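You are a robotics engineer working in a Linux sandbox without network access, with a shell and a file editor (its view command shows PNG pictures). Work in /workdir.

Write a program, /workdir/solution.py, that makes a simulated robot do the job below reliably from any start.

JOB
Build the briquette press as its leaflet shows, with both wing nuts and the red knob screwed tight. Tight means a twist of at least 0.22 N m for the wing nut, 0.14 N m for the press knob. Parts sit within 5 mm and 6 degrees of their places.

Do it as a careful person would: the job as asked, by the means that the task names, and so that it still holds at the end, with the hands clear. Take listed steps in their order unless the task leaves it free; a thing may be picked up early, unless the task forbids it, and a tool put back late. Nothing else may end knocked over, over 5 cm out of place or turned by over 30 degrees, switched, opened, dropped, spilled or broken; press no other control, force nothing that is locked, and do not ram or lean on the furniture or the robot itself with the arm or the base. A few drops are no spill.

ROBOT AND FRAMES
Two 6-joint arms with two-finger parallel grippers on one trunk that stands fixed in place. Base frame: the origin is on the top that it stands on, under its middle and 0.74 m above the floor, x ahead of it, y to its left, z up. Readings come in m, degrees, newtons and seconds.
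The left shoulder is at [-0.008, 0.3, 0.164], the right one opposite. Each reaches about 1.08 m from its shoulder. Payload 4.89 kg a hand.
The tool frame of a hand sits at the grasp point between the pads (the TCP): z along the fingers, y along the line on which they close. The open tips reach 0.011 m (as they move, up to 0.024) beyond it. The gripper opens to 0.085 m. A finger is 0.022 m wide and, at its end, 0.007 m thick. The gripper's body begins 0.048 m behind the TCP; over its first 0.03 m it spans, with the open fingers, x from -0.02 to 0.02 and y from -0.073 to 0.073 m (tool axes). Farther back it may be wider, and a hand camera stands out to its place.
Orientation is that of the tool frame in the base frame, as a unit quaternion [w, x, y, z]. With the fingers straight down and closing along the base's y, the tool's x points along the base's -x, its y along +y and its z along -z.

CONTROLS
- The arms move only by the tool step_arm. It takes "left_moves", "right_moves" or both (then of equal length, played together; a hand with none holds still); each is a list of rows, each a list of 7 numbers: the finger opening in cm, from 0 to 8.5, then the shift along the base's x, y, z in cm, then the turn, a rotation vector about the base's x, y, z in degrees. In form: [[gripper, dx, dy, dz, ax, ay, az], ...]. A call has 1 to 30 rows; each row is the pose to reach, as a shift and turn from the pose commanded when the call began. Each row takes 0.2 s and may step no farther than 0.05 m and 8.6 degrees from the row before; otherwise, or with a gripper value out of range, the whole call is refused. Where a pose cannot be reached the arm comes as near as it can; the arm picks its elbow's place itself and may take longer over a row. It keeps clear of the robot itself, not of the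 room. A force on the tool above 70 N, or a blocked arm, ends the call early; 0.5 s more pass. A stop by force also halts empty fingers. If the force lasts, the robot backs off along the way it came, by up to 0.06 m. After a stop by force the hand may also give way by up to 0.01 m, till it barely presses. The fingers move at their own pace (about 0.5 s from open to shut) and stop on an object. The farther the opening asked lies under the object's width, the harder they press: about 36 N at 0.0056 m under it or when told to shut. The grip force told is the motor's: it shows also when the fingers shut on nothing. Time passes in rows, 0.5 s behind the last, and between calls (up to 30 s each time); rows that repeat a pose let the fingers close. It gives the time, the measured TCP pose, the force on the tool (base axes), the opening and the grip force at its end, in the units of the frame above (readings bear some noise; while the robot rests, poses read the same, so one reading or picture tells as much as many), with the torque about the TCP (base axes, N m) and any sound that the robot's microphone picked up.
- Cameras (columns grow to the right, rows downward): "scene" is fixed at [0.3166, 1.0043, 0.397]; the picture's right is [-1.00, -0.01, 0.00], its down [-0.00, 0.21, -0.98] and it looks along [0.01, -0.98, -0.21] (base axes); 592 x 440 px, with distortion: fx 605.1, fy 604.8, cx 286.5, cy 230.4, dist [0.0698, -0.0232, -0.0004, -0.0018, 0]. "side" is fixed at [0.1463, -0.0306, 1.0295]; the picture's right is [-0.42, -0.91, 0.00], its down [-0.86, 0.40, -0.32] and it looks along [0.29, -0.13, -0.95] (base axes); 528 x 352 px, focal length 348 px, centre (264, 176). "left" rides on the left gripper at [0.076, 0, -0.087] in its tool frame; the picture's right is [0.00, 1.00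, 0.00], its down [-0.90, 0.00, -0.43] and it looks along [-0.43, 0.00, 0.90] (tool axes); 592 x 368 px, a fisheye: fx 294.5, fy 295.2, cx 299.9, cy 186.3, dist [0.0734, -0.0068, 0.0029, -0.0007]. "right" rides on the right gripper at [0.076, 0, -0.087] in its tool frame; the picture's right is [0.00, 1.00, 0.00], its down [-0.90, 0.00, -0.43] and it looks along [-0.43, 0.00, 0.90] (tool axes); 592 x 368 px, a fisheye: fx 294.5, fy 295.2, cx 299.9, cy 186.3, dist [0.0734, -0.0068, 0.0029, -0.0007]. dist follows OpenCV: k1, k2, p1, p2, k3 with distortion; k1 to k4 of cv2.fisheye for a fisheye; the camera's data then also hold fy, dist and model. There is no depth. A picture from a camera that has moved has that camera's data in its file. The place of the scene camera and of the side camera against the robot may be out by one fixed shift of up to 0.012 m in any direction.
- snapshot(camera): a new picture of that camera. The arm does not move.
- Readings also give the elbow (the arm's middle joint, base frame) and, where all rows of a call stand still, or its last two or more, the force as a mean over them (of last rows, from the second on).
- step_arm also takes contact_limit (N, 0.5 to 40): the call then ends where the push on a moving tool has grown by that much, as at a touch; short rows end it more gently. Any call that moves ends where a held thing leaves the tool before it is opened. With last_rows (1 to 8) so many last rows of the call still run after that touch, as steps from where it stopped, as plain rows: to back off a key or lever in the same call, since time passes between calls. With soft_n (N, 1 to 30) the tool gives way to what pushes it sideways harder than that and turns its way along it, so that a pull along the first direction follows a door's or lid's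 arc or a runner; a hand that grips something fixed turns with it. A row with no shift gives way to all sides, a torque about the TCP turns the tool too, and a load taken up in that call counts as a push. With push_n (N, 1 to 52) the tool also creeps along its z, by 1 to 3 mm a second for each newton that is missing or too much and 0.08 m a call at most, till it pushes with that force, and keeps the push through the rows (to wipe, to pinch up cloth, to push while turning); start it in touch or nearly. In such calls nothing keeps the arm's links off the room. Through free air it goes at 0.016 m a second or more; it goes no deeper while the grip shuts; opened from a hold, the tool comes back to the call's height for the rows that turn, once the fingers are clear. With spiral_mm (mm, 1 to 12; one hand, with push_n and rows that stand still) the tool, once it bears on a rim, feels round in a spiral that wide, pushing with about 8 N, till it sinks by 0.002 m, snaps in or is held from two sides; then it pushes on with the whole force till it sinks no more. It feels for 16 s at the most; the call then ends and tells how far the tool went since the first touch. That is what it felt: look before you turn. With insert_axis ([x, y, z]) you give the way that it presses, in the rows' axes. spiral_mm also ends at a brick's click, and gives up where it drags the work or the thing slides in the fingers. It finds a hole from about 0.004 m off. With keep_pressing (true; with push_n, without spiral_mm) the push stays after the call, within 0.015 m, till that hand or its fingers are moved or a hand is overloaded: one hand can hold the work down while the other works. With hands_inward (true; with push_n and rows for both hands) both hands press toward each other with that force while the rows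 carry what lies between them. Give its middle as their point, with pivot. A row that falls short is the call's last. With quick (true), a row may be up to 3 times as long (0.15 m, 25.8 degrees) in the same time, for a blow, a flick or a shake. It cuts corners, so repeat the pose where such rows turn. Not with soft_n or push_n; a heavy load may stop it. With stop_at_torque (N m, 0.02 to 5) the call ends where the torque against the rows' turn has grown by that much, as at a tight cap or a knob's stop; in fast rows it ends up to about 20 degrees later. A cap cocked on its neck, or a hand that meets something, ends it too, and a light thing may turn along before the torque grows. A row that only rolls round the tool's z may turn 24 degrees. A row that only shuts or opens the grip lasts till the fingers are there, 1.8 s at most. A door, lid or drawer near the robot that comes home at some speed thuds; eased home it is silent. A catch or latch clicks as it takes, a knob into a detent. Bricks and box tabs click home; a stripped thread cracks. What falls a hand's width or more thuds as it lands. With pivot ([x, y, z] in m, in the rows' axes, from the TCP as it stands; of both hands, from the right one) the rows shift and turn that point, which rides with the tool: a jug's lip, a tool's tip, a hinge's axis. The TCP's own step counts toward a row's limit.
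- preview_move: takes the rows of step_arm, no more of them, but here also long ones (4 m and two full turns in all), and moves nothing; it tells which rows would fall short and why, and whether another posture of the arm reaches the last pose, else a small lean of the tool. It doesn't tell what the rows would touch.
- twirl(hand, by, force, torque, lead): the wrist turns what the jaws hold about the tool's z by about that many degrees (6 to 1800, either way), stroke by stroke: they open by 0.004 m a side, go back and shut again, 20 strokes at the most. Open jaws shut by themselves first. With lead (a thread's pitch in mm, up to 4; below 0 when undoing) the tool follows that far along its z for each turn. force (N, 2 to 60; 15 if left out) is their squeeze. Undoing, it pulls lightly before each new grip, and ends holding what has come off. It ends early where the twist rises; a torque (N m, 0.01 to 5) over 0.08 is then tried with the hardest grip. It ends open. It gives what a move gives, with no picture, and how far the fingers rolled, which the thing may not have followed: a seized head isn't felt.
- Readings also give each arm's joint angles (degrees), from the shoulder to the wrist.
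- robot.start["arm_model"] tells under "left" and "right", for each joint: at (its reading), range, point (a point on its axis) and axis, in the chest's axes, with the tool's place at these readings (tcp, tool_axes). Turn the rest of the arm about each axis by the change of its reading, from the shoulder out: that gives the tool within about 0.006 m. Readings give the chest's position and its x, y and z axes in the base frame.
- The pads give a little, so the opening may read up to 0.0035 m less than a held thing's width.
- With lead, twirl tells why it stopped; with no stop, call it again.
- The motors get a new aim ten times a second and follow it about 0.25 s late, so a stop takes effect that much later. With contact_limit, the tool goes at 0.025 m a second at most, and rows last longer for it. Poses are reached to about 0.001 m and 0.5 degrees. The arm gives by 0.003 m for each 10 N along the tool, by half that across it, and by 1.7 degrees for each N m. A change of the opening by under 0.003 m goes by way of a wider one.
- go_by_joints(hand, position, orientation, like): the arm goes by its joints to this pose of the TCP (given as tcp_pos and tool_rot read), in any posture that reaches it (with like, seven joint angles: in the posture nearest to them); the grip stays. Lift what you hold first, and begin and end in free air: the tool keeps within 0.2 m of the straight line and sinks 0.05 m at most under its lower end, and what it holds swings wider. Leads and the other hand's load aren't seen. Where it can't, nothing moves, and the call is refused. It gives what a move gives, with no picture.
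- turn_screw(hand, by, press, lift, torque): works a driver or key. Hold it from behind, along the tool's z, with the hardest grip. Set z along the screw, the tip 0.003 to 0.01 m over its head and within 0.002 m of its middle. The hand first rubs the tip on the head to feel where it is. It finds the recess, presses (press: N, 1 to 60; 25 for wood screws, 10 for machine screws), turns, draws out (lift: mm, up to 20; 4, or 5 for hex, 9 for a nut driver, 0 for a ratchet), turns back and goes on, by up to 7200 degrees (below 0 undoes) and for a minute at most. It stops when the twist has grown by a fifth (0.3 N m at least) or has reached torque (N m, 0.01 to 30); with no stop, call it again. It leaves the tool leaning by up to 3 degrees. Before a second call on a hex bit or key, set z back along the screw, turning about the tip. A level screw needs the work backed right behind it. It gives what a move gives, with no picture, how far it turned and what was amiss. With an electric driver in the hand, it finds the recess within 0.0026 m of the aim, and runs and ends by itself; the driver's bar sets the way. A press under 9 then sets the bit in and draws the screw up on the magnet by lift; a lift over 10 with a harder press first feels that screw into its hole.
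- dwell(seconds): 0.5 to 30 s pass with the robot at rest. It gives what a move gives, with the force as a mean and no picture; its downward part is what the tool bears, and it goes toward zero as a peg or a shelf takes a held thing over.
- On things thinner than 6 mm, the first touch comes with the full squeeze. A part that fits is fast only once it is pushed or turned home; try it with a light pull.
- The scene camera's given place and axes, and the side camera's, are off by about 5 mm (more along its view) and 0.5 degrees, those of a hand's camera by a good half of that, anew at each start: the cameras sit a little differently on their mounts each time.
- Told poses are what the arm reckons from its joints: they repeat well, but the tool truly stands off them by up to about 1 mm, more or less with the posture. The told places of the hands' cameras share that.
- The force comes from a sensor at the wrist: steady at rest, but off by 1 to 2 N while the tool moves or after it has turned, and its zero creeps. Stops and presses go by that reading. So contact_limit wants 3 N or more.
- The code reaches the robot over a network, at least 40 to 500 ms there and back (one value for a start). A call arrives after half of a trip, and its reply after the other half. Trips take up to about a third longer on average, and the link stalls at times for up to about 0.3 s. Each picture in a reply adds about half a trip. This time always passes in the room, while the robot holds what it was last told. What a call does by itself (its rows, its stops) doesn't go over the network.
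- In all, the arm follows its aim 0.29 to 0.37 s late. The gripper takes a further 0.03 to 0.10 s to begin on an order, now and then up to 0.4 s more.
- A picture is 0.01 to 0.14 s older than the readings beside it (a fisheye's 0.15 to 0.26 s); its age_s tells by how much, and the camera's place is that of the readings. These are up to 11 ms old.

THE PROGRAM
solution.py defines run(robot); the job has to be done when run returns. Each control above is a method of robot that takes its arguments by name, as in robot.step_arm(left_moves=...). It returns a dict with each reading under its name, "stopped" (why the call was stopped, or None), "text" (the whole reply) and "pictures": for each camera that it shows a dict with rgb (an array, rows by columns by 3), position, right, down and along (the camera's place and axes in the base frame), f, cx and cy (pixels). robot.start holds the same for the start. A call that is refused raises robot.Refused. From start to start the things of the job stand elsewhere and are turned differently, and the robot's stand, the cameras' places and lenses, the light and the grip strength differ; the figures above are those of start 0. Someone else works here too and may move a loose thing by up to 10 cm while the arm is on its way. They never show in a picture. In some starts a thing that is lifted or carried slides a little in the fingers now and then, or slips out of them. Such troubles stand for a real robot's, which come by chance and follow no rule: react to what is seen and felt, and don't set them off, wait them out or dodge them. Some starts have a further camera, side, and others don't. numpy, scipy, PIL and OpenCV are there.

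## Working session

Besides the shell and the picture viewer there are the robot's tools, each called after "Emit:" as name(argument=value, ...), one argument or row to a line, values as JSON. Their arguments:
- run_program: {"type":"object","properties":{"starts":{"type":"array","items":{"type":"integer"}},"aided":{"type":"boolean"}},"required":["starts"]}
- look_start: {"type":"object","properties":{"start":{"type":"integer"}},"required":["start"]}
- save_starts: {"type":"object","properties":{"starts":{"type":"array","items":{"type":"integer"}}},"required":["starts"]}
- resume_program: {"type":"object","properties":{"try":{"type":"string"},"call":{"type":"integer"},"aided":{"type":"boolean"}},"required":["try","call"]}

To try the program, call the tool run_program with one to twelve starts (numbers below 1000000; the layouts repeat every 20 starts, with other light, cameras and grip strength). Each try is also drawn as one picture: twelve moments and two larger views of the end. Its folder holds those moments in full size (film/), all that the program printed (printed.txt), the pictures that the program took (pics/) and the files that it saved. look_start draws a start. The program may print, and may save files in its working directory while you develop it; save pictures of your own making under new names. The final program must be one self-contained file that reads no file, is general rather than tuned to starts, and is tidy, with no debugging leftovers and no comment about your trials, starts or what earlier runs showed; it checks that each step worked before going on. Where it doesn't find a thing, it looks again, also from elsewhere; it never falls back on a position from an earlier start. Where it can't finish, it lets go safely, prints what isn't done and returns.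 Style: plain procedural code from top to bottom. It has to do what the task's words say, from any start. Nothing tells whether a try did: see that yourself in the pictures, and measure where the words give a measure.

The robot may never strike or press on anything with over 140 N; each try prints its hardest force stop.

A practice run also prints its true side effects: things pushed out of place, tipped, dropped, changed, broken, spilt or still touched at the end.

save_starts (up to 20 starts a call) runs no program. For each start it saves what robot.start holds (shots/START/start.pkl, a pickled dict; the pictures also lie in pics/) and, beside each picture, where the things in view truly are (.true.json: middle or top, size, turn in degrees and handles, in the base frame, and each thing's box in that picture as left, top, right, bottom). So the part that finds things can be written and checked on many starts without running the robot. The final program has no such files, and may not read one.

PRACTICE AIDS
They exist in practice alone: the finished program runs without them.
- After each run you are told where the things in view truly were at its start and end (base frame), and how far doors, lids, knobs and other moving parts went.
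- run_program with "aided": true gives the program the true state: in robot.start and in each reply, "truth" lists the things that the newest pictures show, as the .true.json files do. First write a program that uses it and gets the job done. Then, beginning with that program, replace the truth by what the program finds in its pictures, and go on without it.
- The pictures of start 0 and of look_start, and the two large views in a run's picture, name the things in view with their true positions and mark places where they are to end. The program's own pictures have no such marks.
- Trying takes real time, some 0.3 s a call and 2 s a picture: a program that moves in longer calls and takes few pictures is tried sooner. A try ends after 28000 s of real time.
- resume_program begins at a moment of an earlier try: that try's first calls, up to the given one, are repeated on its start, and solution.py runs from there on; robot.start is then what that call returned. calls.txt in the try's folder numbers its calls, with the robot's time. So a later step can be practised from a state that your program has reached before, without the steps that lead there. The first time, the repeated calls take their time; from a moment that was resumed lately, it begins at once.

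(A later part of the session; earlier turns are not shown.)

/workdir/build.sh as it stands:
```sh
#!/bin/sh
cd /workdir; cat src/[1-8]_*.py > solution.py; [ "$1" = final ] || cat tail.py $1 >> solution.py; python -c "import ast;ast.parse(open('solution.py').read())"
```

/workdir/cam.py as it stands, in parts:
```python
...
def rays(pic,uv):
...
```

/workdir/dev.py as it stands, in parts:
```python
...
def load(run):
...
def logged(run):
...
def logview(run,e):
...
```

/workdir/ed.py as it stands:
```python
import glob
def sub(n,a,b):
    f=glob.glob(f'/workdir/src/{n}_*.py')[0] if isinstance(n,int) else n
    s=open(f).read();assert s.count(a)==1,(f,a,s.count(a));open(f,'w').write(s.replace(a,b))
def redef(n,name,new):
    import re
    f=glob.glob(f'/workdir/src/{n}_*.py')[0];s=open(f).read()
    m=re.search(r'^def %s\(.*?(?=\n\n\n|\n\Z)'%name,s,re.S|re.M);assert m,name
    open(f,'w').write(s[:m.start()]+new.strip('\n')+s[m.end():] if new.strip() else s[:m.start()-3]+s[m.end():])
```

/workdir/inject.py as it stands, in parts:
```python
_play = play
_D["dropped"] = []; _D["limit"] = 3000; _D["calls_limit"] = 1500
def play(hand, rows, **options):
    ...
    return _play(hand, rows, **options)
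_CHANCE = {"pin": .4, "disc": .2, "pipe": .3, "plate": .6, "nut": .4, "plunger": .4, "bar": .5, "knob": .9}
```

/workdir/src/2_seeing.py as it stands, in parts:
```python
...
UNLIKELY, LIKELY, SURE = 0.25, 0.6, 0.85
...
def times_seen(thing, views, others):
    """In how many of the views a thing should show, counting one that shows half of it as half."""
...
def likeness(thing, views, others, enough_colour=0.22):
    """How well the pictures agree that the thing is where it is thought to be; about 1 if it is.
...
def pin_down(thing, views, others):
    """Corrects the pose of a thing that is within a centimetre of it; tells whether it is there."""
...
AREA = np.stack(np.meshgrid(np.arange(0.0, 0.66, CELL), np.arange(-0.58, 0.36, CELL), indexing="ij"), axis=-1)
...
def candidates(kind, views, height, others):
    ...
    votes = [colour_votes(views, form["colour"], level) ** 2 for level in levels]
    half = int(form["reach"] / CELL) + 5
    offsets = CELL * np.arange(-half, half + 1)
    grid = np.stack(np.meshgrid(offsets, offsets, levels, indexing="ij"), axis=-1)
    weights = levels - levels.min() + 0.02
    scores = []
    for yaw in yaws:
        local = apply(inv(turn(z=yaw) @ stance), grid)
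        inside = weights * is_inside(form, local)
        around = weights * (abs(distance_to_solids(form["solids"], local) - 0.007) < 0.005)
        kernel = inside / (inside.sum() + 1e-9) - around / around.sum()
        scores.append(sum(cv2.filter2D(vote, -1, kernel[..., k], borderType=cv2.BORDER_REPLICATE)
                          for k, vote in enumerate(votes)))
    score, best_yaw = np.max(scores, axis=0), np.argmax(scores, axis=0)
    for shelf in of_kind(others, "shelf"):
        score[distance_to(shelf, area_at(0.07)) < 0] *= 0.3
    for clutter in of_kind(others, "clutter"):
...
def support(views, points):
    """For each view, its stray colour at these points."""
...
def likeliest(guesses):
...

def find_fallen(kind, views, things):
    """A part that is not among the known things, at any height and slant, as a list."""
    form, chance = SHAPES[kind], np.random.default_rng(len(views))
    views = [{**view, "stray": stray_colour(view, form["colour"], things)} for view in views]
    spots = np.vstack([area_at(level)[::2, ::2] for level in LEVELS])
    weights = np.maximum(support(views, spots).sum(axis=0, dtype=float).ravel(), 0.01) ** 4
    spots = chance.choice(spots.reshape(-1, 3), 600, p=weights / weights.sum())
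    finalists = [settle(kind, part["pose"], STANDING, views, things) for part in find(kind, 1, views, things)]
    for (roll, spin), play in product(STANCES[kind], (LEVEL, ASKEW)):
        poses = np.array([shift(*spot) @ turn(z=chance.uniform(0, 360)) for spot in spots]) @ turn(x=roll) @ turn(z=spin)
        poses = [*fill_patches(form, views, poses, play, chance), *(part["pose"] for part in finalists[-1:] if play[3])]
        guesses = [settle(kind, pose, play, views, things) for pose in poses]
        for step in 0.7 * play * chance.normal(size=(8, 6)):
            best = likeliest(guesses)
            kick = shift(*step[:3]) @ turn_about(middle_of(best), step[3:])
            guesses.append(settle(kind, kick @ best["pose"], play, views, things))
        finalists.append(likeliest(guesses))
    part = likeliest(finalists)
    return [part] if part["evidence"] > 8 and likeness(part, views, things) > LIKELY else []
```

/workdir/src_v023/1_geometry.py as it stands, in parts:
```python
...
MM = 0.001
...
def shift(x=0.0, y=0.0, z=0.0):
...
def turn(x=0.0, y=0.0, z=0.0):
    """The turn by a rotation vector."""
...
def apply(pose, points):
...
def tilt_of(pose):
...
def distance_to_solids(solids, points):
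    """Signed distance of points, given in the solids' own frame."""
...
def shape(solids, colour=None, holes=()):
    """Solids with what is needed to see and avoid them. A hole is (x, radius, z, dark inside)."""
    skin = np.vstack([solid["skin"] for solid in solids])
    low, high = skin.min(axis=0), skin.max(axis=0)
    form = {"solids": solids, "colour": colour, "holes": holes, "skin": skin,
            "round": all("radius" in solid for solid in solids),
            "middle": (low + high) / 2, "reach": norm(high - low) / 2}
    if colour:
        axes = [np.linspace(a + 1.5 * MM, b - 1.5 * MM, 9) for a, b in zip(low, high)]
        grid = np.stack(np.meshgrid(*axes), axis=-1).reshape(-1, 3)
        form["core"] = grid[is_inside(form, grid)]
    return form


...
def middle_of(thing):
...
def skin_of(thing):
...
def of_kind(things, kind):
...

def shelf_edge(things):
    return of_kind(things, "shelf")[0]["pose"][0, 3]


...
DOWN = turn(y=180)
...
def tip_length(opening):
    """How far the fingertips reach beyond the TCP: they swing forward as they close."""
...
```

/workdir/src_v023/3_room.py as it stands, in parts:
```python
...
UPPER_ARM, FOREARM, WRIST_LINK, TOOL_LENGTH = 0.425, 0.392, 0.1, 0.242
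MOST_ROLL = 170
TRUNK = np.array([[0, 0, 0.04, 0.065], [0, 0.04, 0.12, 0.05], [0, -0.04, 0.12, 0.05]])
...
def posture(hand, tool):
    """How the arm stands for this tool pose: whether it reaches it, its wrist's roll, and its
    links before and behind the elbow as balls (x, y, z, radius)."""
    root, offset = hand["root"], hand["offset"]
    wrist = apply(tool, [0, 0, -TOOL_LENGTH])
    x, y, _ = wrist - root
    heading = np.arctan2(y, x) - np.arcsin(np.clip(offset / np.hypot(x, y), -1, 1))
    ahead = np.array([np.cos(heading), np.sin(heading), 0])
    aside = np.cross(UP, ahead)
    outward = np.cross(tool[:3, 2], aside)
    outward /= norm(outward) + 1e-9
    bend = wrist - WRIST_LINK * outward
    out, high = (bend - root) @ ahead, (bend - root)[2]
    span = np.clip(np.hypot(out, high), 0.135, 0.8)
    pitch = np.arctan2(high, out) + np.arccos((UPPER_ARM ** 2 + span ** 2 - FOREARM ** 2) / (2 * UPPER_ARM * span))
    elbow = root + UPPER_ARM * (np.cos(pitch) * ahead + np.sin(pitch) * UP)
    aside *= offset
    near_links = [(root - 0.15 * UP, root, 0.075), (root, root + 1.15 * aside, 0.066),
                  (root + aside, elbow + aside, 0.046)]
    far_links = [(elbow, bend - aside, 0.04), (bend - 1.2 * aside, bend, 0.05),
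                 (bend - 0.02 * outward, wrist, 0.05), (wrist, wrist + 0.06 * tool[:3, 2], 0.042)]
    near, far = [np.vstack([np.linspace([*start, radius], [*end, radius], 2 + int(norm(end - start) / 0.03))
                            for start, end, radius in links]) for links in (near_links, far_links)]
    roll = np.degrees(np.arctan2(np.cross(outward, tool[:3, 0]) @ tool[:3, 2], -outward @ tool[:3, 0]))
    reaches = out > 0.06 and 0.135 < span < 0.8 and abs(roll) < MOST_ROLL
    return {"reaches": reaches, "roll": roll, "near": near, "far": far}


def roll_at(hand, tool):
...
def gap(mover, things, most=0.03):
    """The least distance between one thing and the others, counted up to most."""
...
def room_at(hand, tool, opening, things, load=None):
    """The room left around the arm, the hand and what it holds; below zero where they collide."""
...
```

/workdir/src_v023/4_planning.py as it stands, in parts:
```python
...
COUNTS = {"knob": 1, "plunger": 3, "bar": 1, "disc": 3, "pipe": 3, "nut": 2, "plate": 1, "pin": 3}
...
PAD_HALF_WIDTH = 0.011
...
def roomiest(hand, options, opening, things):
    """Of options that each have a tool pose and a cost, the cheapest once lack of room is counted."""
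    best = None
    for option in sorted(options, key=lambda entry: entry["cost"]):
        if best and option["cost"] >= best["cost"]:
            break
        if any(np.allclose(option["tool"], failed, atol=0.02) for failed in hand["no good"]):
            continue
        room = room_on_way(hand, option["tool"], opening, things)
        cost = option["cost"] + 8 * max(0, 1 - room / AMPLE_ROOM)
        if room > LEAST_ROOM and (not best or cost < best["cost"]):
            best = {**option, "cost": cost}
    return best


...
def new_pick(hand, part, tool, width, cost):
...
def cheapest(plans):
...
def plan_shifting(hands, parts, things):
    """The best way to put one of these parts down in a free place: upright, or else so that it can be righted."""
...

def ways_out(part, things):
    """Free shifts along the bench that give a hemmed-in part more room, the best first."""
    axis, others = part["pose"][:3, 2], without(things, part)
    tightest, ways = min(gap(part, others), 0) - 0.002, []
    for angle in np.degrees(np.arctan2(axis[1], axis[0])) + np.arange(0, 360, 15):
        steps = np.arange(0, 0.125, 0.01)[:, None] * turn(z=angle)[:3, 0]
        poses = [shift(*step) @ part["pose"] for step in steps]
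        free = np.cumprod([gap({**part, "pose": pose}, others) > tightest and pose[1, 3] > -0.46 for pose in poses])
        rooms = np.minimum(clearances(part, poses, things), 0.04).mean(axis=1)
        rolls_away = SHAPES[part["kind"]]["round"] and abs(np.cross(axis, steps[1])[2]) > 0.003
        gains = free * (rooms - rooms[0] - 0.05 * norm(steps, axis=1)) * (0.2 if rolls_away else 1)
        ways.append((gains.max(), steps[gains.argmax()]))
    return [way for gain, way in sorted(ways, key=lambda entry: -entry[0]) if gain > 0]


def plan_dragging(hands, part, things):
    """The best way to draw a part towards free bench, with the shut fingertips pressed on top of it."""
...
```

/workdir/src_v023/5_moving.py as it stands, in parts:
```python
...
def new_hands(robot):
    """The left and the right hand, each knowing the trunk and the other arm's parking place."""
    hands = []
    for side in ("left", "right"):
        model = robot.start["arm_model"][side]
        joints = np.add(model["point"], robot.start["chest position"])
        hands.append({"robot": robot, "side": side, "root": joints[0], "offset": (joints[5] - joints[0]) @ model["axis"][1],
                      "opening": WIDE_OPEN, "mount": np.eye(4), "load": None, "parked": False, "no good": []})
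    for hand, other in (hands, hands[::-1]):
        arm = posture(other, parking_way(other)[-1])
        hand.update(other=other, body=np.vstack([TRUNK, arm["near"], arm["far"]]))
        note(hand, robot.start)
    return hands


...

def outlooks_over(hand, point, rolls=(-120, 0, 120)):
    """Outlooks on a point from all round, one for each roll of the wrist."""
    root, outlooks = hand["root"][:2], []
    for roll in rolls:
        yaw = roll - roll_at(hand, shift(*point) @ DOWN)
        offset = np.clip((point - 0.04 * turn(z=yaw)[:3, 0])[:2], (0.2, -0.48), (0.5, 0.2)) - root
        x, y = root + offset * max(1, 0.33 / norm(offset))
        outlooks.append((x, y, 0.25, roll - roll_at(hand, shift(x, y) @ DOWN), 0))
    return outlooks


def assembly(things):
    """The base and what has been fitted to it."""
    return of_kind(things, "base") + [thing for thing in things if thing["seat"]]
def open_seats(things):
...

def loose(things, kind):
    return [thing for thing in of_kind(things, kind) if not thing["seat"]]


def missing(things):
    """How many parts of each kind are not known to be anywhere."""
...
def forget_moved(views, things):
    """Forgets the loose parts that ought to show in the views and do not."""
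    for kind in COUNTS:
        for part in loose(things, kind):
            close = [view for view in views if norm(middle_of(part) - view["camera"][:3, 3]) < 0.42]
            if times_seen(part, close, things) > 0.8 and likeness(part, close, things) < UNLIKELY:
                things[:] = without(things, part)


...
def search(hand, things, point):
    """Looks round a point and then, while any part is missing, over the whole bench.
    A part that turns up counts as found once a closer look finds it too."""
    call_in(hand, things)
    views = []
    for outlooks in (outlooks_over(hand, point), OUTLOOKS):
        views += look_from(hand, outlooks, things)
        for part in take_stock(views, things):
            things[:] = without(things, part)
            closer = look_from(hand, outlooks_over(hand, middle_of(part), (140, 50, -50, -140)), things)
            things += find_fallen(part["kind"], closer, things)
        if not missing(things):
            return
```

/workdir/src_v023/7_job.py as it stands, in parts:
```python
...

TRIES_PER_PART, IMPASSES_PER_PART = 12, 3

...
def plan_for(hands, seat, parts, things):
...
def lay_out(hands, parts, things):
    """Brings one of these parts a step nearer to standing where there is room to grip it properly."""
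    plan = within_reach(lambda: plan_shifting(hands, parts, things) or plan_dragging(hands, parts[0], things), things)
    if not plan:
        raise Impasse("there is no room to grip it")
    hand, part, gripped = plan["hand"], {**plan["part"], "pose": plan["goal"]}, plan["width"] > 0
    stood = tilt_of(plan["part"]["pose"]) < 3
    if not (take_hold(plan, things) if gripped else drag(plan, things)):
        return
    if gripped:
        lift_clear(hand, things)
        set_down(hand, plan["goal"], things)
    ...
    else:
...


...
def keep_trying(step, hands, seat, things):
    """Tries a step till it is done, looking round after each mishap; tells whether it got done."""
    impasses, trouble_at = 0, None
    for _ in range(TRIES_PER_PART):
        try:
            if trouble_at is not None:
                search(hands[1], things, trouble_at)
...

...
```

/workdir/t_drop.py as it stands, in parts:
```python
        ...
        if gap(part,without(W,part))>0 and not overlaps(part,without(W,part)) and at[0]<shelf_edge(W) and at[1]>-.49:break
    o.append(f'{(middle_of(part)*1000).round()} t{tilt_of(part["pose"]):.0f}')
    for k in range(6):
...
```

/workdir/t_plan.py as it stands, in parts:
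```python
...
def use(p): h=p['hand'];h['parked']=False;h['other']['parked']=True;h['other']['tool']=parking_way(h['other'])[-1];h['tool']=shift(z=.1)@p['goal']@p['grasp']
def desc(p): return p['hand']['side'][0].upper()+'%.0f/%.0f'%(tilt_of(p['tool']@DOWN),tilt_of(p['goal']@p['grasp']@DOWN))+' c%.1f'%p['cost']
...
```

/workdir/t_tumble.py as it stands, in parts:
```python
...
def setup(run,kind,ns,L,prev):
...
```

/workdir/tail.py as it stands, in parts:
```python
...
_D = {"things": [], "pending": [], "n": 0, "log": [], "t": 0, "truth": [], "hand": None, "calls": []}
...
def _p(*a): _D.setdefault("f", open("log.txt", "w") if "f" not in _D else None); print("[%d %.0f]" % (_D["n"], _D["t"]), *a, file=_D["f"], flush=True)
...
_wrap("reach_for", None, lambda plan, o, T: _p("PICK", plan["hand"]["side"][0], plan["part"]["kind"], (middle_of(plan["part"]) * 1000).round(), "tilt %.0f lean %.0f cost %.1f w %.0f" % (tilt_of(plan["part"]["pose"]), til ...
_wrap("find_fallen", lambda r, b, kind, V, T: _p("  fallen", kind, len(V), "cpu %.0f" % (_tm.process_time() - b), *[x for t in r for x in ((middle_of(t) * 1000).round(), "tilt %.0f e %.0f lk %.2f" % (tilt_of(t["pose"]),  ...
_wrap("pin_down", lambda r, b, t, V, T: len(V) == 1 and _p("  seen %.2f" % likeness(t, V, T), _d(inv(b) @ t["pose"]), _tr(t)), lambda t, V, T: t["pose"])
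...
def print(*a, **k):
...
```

```bash
cd /workdir && ./build.sh && cat > t_rays.py <<'E'
from dev import *
from t_plan import R
import re,collections
H={h['side']:h for h in new_hands(R)}
D=pickle.load(open('runs/026_start0/rays.pkl','rb'));bad=[];slack=[]
for h,poses,op,why in D:
    first=int(re.search(r'\(row (\d+)',why)[1])-1 if why else 30
    rooms=[room_at(H[h],p,op,[]) for p in poses];mine=next((i for i,r in enumerate(rooms) if r<.002),30);step=norm((poses[1]-poses[0])[:3,3])
    if first==0 or mine==0:continue
    slack.append((first-mine)*step*1000)
    if first<mine:
        P=poses[first];w=apply(P,[0,0,-TOOL_LENGTH])
        bad.append((h[0],why.split(': ')[1].split(';')[0][-12:],round((mine-first)*step*1000),(P[:3,3]*1000).round(),P[:2,2].round(1),'cam',P[:2,0].round(1),'wd',round(norm((w-H[h]['root'])[:2])*1000),'room',round(rooms[first]*1000)))
print(len(slack),len(bad),np.percentile(slack,[5,25,50,75,95]))
for b in sorted(bad,key=lambda b:(b[0],b[1],b[3][1]))[::int(sys.argv[1])]:print(*b)
E
python t_rays.py 2
```

```text
452 95 [-25.76   0.     0.    25.46  78.96]
l he other arm 10 [ 180. -492.  245.] [-0.  -0.6] cam [-0.9  0.3] wd 766 room 11
l he other arm 16 [ 120. -322.  245.] [0.8 0.2] cam [ 0.6 -0. ] wd 801 room 6
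l robot's body 7 [ 206. -464.   25.] [-0.6 -0.3] cam [0.2 0.9] wd 860 room 2
l robot's body 9 [ 193. -326.   25.] [ 0. -0.] cam [-0.7  0.7] wd 758 room 9
l robot's body 31 [102. -39. 245.] [ 0.6 -0.3] cam [-0.6  0.5] wd 403 room 30
l robot's body 14 [100.  81.  25.] [ 0.2 -0.3] cam [0.6 0.8] wd 269 room 4
l robot's body 29 [221. 121. 100.] [-0.1 -0.6] cam [-0.8 -0.5] wd 228 room 30
l robot's body 11 [298. 158.  25.] [-0.  -0.6] cam [0.5 0.6] wd 266 room 16
l robot's body 61 [164. 196.  25.] [ 0. -0.] cam [-0.7  0.7] wd 247 room 24
l robot's body 15 [372. 215. 100.] [0.8 0. ] cam [0.2 0.9] wd 243 room 30
l robot's body 23 [211. 229.  25.] [0. 0.] cam [-0.8 -0.5] wd 244 room 30
l robot's body 25 [228. 241.  25.] [0. 0.] cam [-0.5 -0.9] wd 246 room 30
l robot's body 26 [286. 246. 100.] [ 0.3 -0. ] cam [-0.2 -1. ] wd 218 room 30
l robot's body 13 [228. 250.  25.] [0. 0.] cam [-1.  -0.3] wd 239 room 17
l robot's body 25 [243. 256.  25.] [-0. -0.] cam [0.9 0.5] wd 246 room 30
r he other arm 14 [340. 107.  25.] [ 0.3 -0.6] cam [-0.7 -0.6] wd 700 room 4
r he other arm 30 [251. 215. 245.] [0. 0.] cam [-1. -0.] wd 663 room 17
r he other arm 13 [247. 223. 245.] [0. 0.] cam [-0.9 -0.5] wd 670 room 7
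r he other arm 8 [258. 230. 100.] [-0.  0.] cam [ 0.9 -0.5] wd 680 room 6
r he other arm 9 [266. 240. 100.] [-0.  0.] cam [ 0.7 -0.7] wd 692 room 3
r robot's body 11 [ 269. -426.   25.] [ 0.1 -0.8] cam [-0.3 -0.6] wd 273 room 10
r robot's body 12 [ 238. -410.   25.] [-0.1 -0.6] cam [-0.3  0.7] wd 262 room 16
r robot's body 23 [ 300. -398.   25.] [ 0. -0.] cam [-0.7  0.8] wd 241 room 19
r robot's body 27 [ 307. -393.   25.] [-0.  0.] cam [ 0.4 -0.9] wd 248 room 30
r robot's body 16 [ 368. -385.   25.] [0.3 0.2] cam [-1.   0.2] wd 247 room 27
r robot's body 13 [ 389. -384.   25.] [ 0.3 -0.1] cam [-0.9  0.2] wd 256 room 30
r robot's body 13 [ 295. -379.   25.] [0. 0.] cam [-0.9 -0.5] wd 239 room 30
r robot's body 11 [ 366. -374.   25.] [0.2 0.3] cam [ 0.4 -0.9] wd 252 room 26
r robot's body 13 [ 388. -365.   25.] [0.3 0.2] cam [0.2 0.9] wd 258 room 27
r robot's body 12 [ 291. -358.   25.] [0. 0.] cam [-1.  -0.1] wd 240 room 18
r robot's body 14 [ 416. -354.   25.] [0.4 0.5] cam [-0.4  0.8] wd 266 room 7
r robot's body 17 [ 289. -322.   25.] [-0.   0.3] cam [ 0.3 -0.9] wd 236 room 29
r robot's body 25 [ 285. -317.   25.] [ 0. -0.] cam [-0.8  0.6] wd 247 room 30
r robot's body 7 [ 207. -303.   25.] [-0.3  0.2] cam [-0.5 -0.9] wd 236 room 7
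r robot's body 18 [ 256. -277.   25.] [ 0. -0.] cam [-0.8  0.6] wd 243 room 30
r robot's body 22 [ 180. -263.  100.] [-0.3  0. ] cam [-0.4  0.9] wd 256 room 21
r robot's body 13 [ 320. -249.   25.] [0.1 0.3] cam [-1.  -0.1] wd 253 room 26
r robot's body 15 [ 288. -242.  100.] [0.3 0.2] cam [-0.3  1. ] wd 207 room 30
r robot's body 31 [ 221. -236.   25.] [ 0. -0.] cam [-0.9  0.4] wd 245 room 30
r robot's body 15 [ 340. -231.   25.] [0.3 0.1] cam [-0.1  1. ] wd 263 room 27
r robot's body 31 [ 195. -216.   25.] [0. 0.] cam [-0.2 -1. ] wd 245 room 30
r robot's body 31 [ 142. -185.   25.] [ 0. -0.] cam [-0.3  0.9] wd 249 room 30
r robot's body 11 [ 272. -175.   25.] [0.1 0.3] cam [-0.4  0.9] wd 257 room 30
r robot's body 16 [ 326. -132.   25.] [0.6 0.3] cam [-0.7  0.7] wd 251 room 10
r robot's body 25 [ 170. -121.   25.] [-0.1  0.3] cam [-0.4  0.8] wd 255 room 30
r robot's body 27 [180. -99.  25.] [0.2 0.3] cam [-0.5  0.8] wd 267 room 22
r robot's body 13 [203. -63.  25.] [-0.1  0.6] cam [-0.2  0.7] wd 272 room 22
r robot's body 31 [ 39.  72. 245.] [0.3 0.2] cam [-0.9 -0.1] wd 463 room 30
```

```bash
cd /workdir && cat > t_rays2.py <<'E'
from dev import *
from t_plan import R
import re,collections
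H={h['side']:h for h in new_hands(R)}
D=pickle.load(open('runs/026_start0/rays.pkl','rb'));X=[]
for h,poses,op,why in D:
    first=int(re.search(r'\(row (\d+)',why)[1])-1 if why else 30
    if first==0:continue
    for i in range(max(0,first-4),min(first+1,30)):
        P=poses[i];a=posture(H[h],P)
        if room_at(H[h],P,op,[])<.002:break
        d=a['far'][:,:3]-H[h]['root']
        f=lambda top:(np.hypot(norm(d[:,:2],axis=1),np.maximum(d[:,2]-top,0))-a['far'][:,3]).min()
        if i<first or 'body' in why:X.append((i==first,*[f(t) for t in (0,.03,.06,.1)]))
X=np.array(X)
for k in range(1,5):
    print(k,[(t,int(((X[:,k]>t/1000)&(X[:,0]==1)).sum()),int(((X[:,k]<t/1000)&(X[:,0]==0)).sum())) for t in range(50,135,5)])
E
python t_rays2.py
```

```text
1 [(50, 83, 0), (55, 83, 0), (60, 83, 0), (65, 83, 0), (70, 83, 0), (75, 83, 0), (80, 83, 0), (85, 83, 0), (90, 76, 0), (95, 55, 3), (100, 21, 19), (105, 12, 68), (110, 11, 115), (115, 10, 173), (120, 10, 222), (125, 10, 267), (130, 10, 300)]
2 [(50, 83, 0), (55, 83, 0), (60, 83, 0), (65, 83, 0), (70, 82, 0), (75, 75, 0), (80, 41, 1), (85, 25, 23), (90, 14, 51), (95, 11, 113), (100, 10, 163), (105, 10, 208), (110, 10, 254), (115, 10, 294), (120, 10, 333), (125, 10, 364), (130, 10, 399)]
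3 [(50, 82, 0), (55, 79, 0), (60, 72, 3), (65, 49, 8), (70, 35, 19), (75, 31, 47), (80, 27, 79), (85, 22, 120), (90, 13, 156), (95, 11, 209), (100, 10, 259), (105, 10, 306), (110, 9, 338), (115, 9, 364), (120, 9, 388), (125, 9, 409), (130, 9, 424)]
4 [(50, 36, 45), (55, 34, 73), (60, 32, 113), (65, 28, 148), (70, 25, 188), (75, 20, 234), (80, 18, 269), (85, 17, 293), (90, 12, 318), (95, 10, 341), (100, 8, 365), (105, 8, 384), (110, 8, 399), (115, 8, 426), (120, 8, 445), (125, 8, 453), (130, 8, 463)]
```

```bash
cd /workdir && python - <<'E'
from ed import *
sub(3,'''    reaches = out > 0.06 and 0.135 < span < 0.8 and abs(roll) < MOST_ROLL
''','''    folded = (norm(far[:, :3] - root, axis=1) - far[:, 3]).min() < 0.105
    reaches = out > 0.06 and not folded and span < 0.8 and abs(roll) < MOST_ROLL
''')
sub(4,'''        if any(np.allclose(option["tool"], failed, atol=0.02) for failed in hand["no good"]):
''','''        if any((abs(option["tool"] - failed) < [0.2, 0.2, 0.1, 0.02]).all() for failed in hand["no good"]):
''')
sub(5,'body=np.vstack([TRUNK, arm["near"], arm["far"]]))','body=np.vstack([TRUNK, arm["near"], arm["far"]]) + [0, 0, 0, 0.005])')
sub(2,'''def find_fallen(kind, views, things):
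    """A part that is not among the known things, at any height and slant, as a list."""
''','''def find_fallen(kind, views, things, around=(0.4, -0.13, 0), radius=0.45):
    """A part that is not among the known things, at any height and slant, as a list."""
''')
sub(2,'''    weights = np.maximum(support(views, spots).sum(axis=0, dtype=float).ravel(), 0.01) ** 4
    spots = chance.choice(spots.reshape(-1, 3), 600, p=weights / weights.sum())
''','''    weights = np.maximum(support(views, spots).sum(axis=0, dtype=float), 0.01) ** 4
    weights *= norm(spots - around, axis=2) < radius
    spots = chance.choice(spots.reshape(-1, 3), 600, p=weights.ravel() / weights.sum())
''')
sub(2,'''    part = likeliest(finalists)
    return [part] if part["evidence"] > 8 and likeness(part, views, things) > LIKELY else []
''','''    finalists = [part for part in finalists if norm(middle_of(part) - around) < radius
                 and part["evidence"] > 8 and likeness(part, views, things) > LIKELY]
    return finalists and [likeliest(finalists)]
''')
sub(5,'find_fallen(part["kind"], closer, things)','find_fallen(part["kind"], closer, things, middle_of(part), 0.08)')
sub('tail.py','lambda r, b, kind, V, T: _p("  fallen"','lambda r, b, kind, V, T, *a: _p("  fallen"')
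E
./build.sh; python t_rays.py 3; cat > t_replay.py <<'E'
from t_plan import *
from t_tumble import setup
def chain(W,kind,steps=7):
    hand=new_hands(R);hand[0]['parked']=True;o=[];t0=time.process_time();seat=of_kind(open_seats(W),kind)[0]
    o.append(' '.join(f'{(middle_of(part)*1000).round()} t{tilt_of(part["pose"]):.0f}' for part in loose(W,kind)))
    for k in range(steps):
        p=plan_for(hand,seat,loose(W,kind),W)
        if p:o.append('FIT '+desc(p));break
        p=plan_shifting(hand,loose(W,kind),W) or cheapest(plan_dragging(hand,part,W) for part in loose(W,kind))
        if not p:o.append('STUCK');break
        part=p['part'];part['pose']=p['goal'];use(p);o.append(f'{"shift" if p["width"] else "drag"} {desc(p).split()[0]} w{p["width"]*1000:.0f}>{(middle_of(part)[:2]*1000).round()}t{tilt_of(part["pose"]):.0f}')
    else:o.append('LOOP')
    return 'cpu %.0f '%(time.process_time()-t0)+'|'.join(o)
def state(run,kind,ns):
    L,C=logged(run);V,T=setup(run,kind,ns,L,None);V=[logview(run,L[n])[0] for n in ns]
    c=np.mean([L[n]['tool'][:3,3] for n in ns],axis=0)*[1,1,0]
    T=[t for t in T if t['kind']!=kind or t['seat']];return T+find_fallen(kind,V,T,c,.12),V
if __name__=='__main__':
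    for a in sys.argv[1:]:
        run,kind,ns=a.split(':');W,V=state(run,kind,eval(ns));print(a,chain(W,kind),flush=True)
E
export OMP_NUM_THREADS=1; grep "fallen plate 4" runs/021_start50/log.txt | tail -1; (python t_replay.py 021_start49:pin:51,53,55,57 021_start49:pin:91,93,95,97 021_start42:pin:137,139,141,143  021_start42:pin:51,53,55,57 & python t_replay.py 021_start45:plate:537,539,541,543; wait)
```

```text
452 15 [ 0.    0.   10.26 33.85 89.77]
l he other arm 10 [ 180. -492.  245.] [-0.  -0.6] cam [-0.9  0.3] wd 766 room 6
l robot's body 31 [102. -39. 245.] [ 0.6 -0.3] cam [-0.6  0.5] wd 403 room 30
r he other arm 20 [251. 215. 245.] [0. 0.] cam [-1. -0.] wd 663 room 12
r he other arm 43 [262. 234. 245.] [-0.  0.] cam [ 0.3 -0.9] wd 685 room 29
r robot's body 22 [ 180. -263.  100.] [-0.3  0. ] cam [-0.4  0.9] wd 256 room 21
[365 768]   fallen plate 4 cpu 6 [ 278. -255.    5.] tilt 0 e 451 lk 1.24 truth-est [-0.2 -1.8  0. ] tilt 0
021_start45:plate:537,539,541,543 cpu 8 [ 303. -159.   12.] t10|drag R0/0 w0>[ 183. -153.]t10|FIT R10/0 c6.9
021_start49:pin:51,53,55,57 cpu 20 [ 473. -146.    5.] t90|drag R20/20 w0>[ 469. -106.]t90|STUCK
021_start49:pin:91,93,95,97 cpu 44 [440.  -1.   5.] t90|drag R0/0 w0>[ 465. -108.]t90|drag R0/0 w0>[467. -98.]t90|STUCK
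021_start42:pin:137,139,141,143 cpu 6 [357. 102.   5.] t90|shift R0/0 w10>[264.  92.]t90|FIT R30/60 c12.1
021_start42:pin:51,53,55,57 cpu 18 [432.  47.   5.] t90|drag R0/0 w0>[457.  90.]t90|shift R10/10 w10>[264.  92.]t90|FIT R30/60 c11.7
```

```bash
cd /workdir && python - <<'E'
from ed import *
redef(1,'is_inside','''
def beside_holes(holes, points):
    beside = np.ones(points.shape[:-1], bool)
    for x, radius, _, dark in holes:
        if not dark:
            beside &= np.hypot(points[..., 0] - x * MM, points[..., 1]) > radius * MM
    return beside


def is_inside(form, points):
    return (distance_to_solids(form["solids"], points) < 0) & beside_holes(form["holes"], points)
''')
sub(1,'"holes": holes, "skin": skin,','"holes": holes, "skin": skin[beside_holes(holes, skin)],')
sub(5,'''def loose(things, kind):
    return [thing for thing in of_kind(things, kind) if not thing["seat"]]


''','')
sub(1,'''def shelf_edge(''','''def loose(things, *kinds):
    """The parts of these kinds that are not yet fitted."""
    return [thing for thing in things if thing["kind"] in kinds and not thing["seat"]]


def shelf_edge(''')
sub(5,'''    for kind in COUNTS:
        for part in loose(things, kind):
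            close = [view for view in views if norm(middle_of(part) - view["camera"][:3, 3]) < 0.42]
            if times_seen(part, close, things) > 0.8 and likeness(part, close, things) < UNLIKELY:
                things[:] = without(things, part)
''','''    for part in loose(things, *COUNTS):
        close = [view for view in views if norm(middle_of(part) - view["camera"][:3, 3]) < 0.42]
        if times_seen(part, close, things) > 0.8 and likeness(part, close, things) < UNLIKELY:
            things[:] = without(things, part)
''')
sub(5,'''    for kind in COUNTS:
        for part in loose(things, kind):
            if times_seen(part, views, things) > 0.8 and not pin_down(part, views, things):
                things[:] = without(things, part)
''','''    for part in loose(things, *COUNTS):
        if times_seen(part, views, things) > 0.8 and not pin_down(part, views, things):
            things[:] = without(things, part)
''')
sub(4,'def ways_out(','''def plan_clearing(hands, parts, things):
    """The best way to take away a loose neighbour that keeps the fingers from one of these parts."""
    pairs = product(parts, without(loose(things, *COUNTS), *parts))
    for part, neighbour in sorted(pairs, key=lambda pair: gap(pair[0], pair[1:], 0.06)):
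        if gap(part, [neighbour], 0.06) < 0.06 and plan_shifting(hands, [part], without(things, neighbour)):
            plan = plan_shifting(hands, [neighbour], things)
            if plan:
                return plan
    return None


def ways_out(''')
redef(4,'plan_dragging','''
def crests_of(part):
    """Points along the top of a part."""
    skin = skin_of(part)
    neighbours = cKDTree(skin[:, :2]).query_ball_point(skin[:, :2], 0.012)
    crests = skin[[point[2] > skin[near, 2].max() - MM for point, near in zip(skin, neighbours)]]
    return crests[np.unique((crests[:, :2] / 0.015).round(), axis=0, return_index=True)[1]]


def plan_dragging(hands, parts, things):
    """The best way to draw one of these parts towards free bench, with the shut fingertips pressed on top of it."""
    presses = [turn(z=yaw) @ turn(y=lean) @ shift(-PAD_HALF_WIDTH * np.sign(lean), 0, tip_length(0)) @ DOWN
               for yaw, lean in product(range(0, 360, 30), (0, 20, -20, 40, -40))]
    for part, way in ((part, way) for part in parts for way in ways_out(part, things)[:4]):
        swept = [{**thing, "pose": shift(*-share * way) @ thing["pose"]}
                 for thing in without(things, part) for share in np.linspace(0, 1, 4)]
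        tools = [(shift(*crest) @ press, 100 * norm((crest - middle_of(part))[:2]))
                 for crest, press in product(crests_of(part), presses)]
        plan = cheapest(roomiest(hand, [new_pick(hand, part, tool, 0, cost) for tool, cost in tools], 0, swept)
                        for hand in hands)
        if plan:
            return {**plan, "grasp": inv(part["pose"]) @ plan["tool"], "goal": shift(*way) @ part["pose"]}
    return None


def plan_laying_out(hands, parts, things):
    plans = (planner(hands, parts, things) for planner in (plan_shifting, plan_clearing, plan_dragging))
    return next(filter(None, plans), None)
''')
sub(7,'plan_shifting(hands, parts, things) or plan_dragging(hands, parts[0], things)','plan_laying_out(hands, parts, things)')
sub('t_replay.py',"plan_shifting(hand,loose(W,kind),W) or cheapest(plan_dragging(hand,part,W) for part in loose(W,kind))","plan_laying_out(hand,loose(W,kind),W)")
sub('t_replay.py','''f'{"shift" if p["width"] else "drag"} ''','''f'{part["kind"] if part["kind"]!=kind else "shift" if p["width"] else "drag"} ''')
s=open('t_drop.py').read().replace('from t_plan','from t_replay');s=s[:s.index("    o.append(f'{(middle_of")]+"    print(seed,kind,s,chain(W,kind),flush=True)\n";open('t_drop.py','w').write(s)
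E
./build.sh; export OMP_NUM_THREADS=1;  (python t_replay.py 021_start49:pin:51,53,55,57 021_start49:pin:91,93,95,97 & python t_replay.py 021_start45:plate:537,539,541,543 021_start50:plate:359,361,363,365; wait); (python t_drop.py 100 pin pin | uniq -w 6 > v/p1.txt & python t_drop.py 100 nut plate > v/p2.txt; wait); cat v/p1.txt v/p2.txt
```

```text
021_start45:plate:537,539,541,543 cpu 3 [ 303. -159.   12.] t10|shift R1/10 w26>[144. -52.]t0|FIT R0/0 c5.7
021_start50:plate:359,361,363,365 cpu 3 [ 278. -255.    5.] t0|shift R0/0 w26>[144.  -4.]t0|FIT R0/0 c10.1
021_start49:pin:51,53,55,57 cpu 11 [ 473. -146.    5.] t90|bar R10/10 w8>[144. 140.]t0|FIT R30/60 c11.8
021_start49:pin:91,93,95,97 cpu 15 [440.  -1.   5.] t90|pipe R0/0 w41>[240. 164.]t0|shift R0/0 w10>[264. -28.]t90|FIT R30/60 c10.9
100 pin 11 cpu 13 [516.  29.   5.] t90|drag R0/0 w0>[499. -28.]t90|drag R0/0 w0>[492.   1.]t90|shift R0/0 w10>[216. 116.]t90|FIT R60/30 c11.7
101 pin 1 cpu 2 [468. -55.   5.] t90|shift R10/10 w10>[ 168. -148.]t90|FIT R60/30 c12.5
102 pin 17 cpu 14 [472. -72.   5.] t90|bar R10/10 w8>[144. 140.]t0|shift R10/10 w10>[144.  -4.]t90|FIT R60/30 c15.9
103 pin 19 cpu 57 [533.  -5.   5.] t90|STUCK
104 pin 0 cpu 26 [461. -74.   5.] t90|drag R20/20 w0>[ 484. -140.]t90|shift R10/10 w10>[168. -52.]t90|FIT R40/50 c11.1
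105 pin 2 cpu 4 [455.  63.   5.] t90|shift R20/20 w10>[264.  92.]t90|FIT R30/60 c12.0
106 pin 14 cpu 17 [498. -21.   5.] t90|drag R0/0 w0>[489. -26.]t90|shift R10/10 w10>[ 144. -124.]t90|FIT R30/60 c11.9
107 pin 12 cpu 2 [477. -14.   5.] t90|shift R0/0 w10>[168. -28.]t90|FIT R60/30 c10.5
100 nut 11 cpu 10 [ 342. -351.    9.] t90|shift R0/0 w42>[ 144. -148.]t90|shift L30/60 w42>[ 168. -124.]t0|FIT L0/0 c5.1
100 plate 12 cpu 0 [184. -78.   5.] t0|FIT R0/0 c2.7
101 nut 1 cpu 9 [ 317. -175.    9.] t90|shift R40/50 w42>[ 168. -148.]t0|FIT R0/0 c5.1
101 plate 3 cpu 0 [  76. -201.    5.] t0|FIT L0/0 c7.7
102 nut 17 cpu 9 [ 259. -355.    8.] t117|shift L3/30 w42>[ 144. -100.]t90|shift L40/50 w42>[144. -76.]t0|FIT L0/0 c6.6
102 plate 9 cpu 0 [ 174. -127.    5.] t0|FIT R0/0 c7.9
103 nut 19 cpu 10 [ 448. -162.    9.] t90|drag R0/0 w0>[ 482. -183.]t90|shift R10/10 w42>[ 192. -148.]t90|shift R40/50 w42>[ 168. -124.]t0|FIT R0/0 c5.2
103 plate 3 cpu 0 [  96. -235.    5.] t0|FIT L0/0 c5.6
104 nut 0 cpu 8 [ 166. -263.    8.] t117|shift R23/50 w42>[ 144. -148.]t90|shift L60/30 w42>[ 144. -148.]t0|FIT L0/0 c6.6
104 plate 9 cpu 0 [ 186. -158.    5.] t0|FIT R0/0 c3.2
105 nut 2 cpu 9 [ 208. -292.    8.] t117|shift R27/0 w42>[ 144. -148.]t90|shift R50/40 w42>[ 144. -124.]t0|FIT R0/0 c5.9
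105 plate 4 cpu 0 [ 108. -131.    5.] t0|FIT R0/0 c3.3
106 nut 14 cpu 26 [ 276. -168.    8.] t117|plunger R0/0 w34>[ 144. -148.]t0|shift R3/30 w42>[240.  20.]t90|shift R50/40 w42>[240.  20.]t0|FIT R0/0 c6.2
106 plate 5 cpu 0 [173. -64.   5.] t0|FIT R0/0 c2.9
107 nut 12 cpu 8 [ 287. -397.   13.] t180|shift L0/63 w42>[ 144. -148.]t117|shift L3/30 w42>[ 144. -148.]t90|shift R50/40 w42>[ 144. -124.]t0|FIT R0/0 c6.1
107 plate 13 cpu 0 [ 216. -110.    5.] t0|FIT R20/20 c11.4
```

```bash
cd /workdir && python - <<'E'
from ed import *
redef(5,'outlooks_over','''
def outlooks_over(hand, point, rolls=(-120, 0, 120)):
    """Outlooks on a point from all round, one for each roll of the wrist, where the camera swings clear."""
    spots, body = AREA[66:167:4, ::4].reshape(-1, 2), hand["body"]
    spots = spots[(norm(spots[:, None] - body[:, :2], axis=2) - body[:, 3]).min(axis=1) > 0.125]
    spots = spots[abs(norm(spots - hand["root"][:2], axis=1) - 0.56) < 0.23]
    outlooks = []
    for roll in rolls:
        aim = point - 0.04 * turn(z=roll - roll_at(hand, shift(*point) @ DOWN))[:3, 0]
        x, y = spots[norm(spots - aim[:2], axis=1).argmin()]
        outlooks.append((x, y, 0.25, roll - roll_at(hand, shift(x, y) @ DOWN), 0))
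    return outlooks
''')
sub(7,'TRIES_PER_PART, IMPASSES_PER_PART = 12, 3','TRIES_PER_PART, IMPASSES_PER_PART = 18, 3')
sub(7,'''    impasses, trouble_at = 0, None
''','''    impasses, trouble_at = 0, None
    for hand in hands:
        hand["no good"] = []
''')
sub('inject.py','_CHANCE = {"pin": .4, "disc": .2, "pipe": .3, "plate": .6, "nut": .4, "plunger": .4, "bar": .5, "knob": .9}','_CHANCE = {"pin": .25, "disc": .1, "pipe": .15, "plate": .5, "nut": .3, "plunger": .25, "bar": .3, "knob": .7}')
sub('inject.py','_D["limit"] = 3000; _D["calls_limit"] = 1500','_D["limit"] = 4500; _D["calls_limit"] = 1600')
E
./build.sh inject.py; python -c "
from t_plan import *
h=new_hands(R)[1]
for p in ((.2,.25,0),(.15,-.4,0),(.55,-.5,0),(.4,-.1,0),(.5,.3,0)):print(np.round(outlooks_over(h,np.array(p)),2)[:,:2].ravel())"
```

```text
[0.22 0.14 0.22 0.14 0.31 0.18]
[ 0.39 -0.41  0.35 -0.27  0.39 -0.42]
[ 0.5  -0.47  0.5  -0.48  0.5  -0.54]
[ 0.4  -0.06  0.37 -0.11  0.44 -0.12]
[0.44 0.27 0.47 0.25 0.5  0.24]
```

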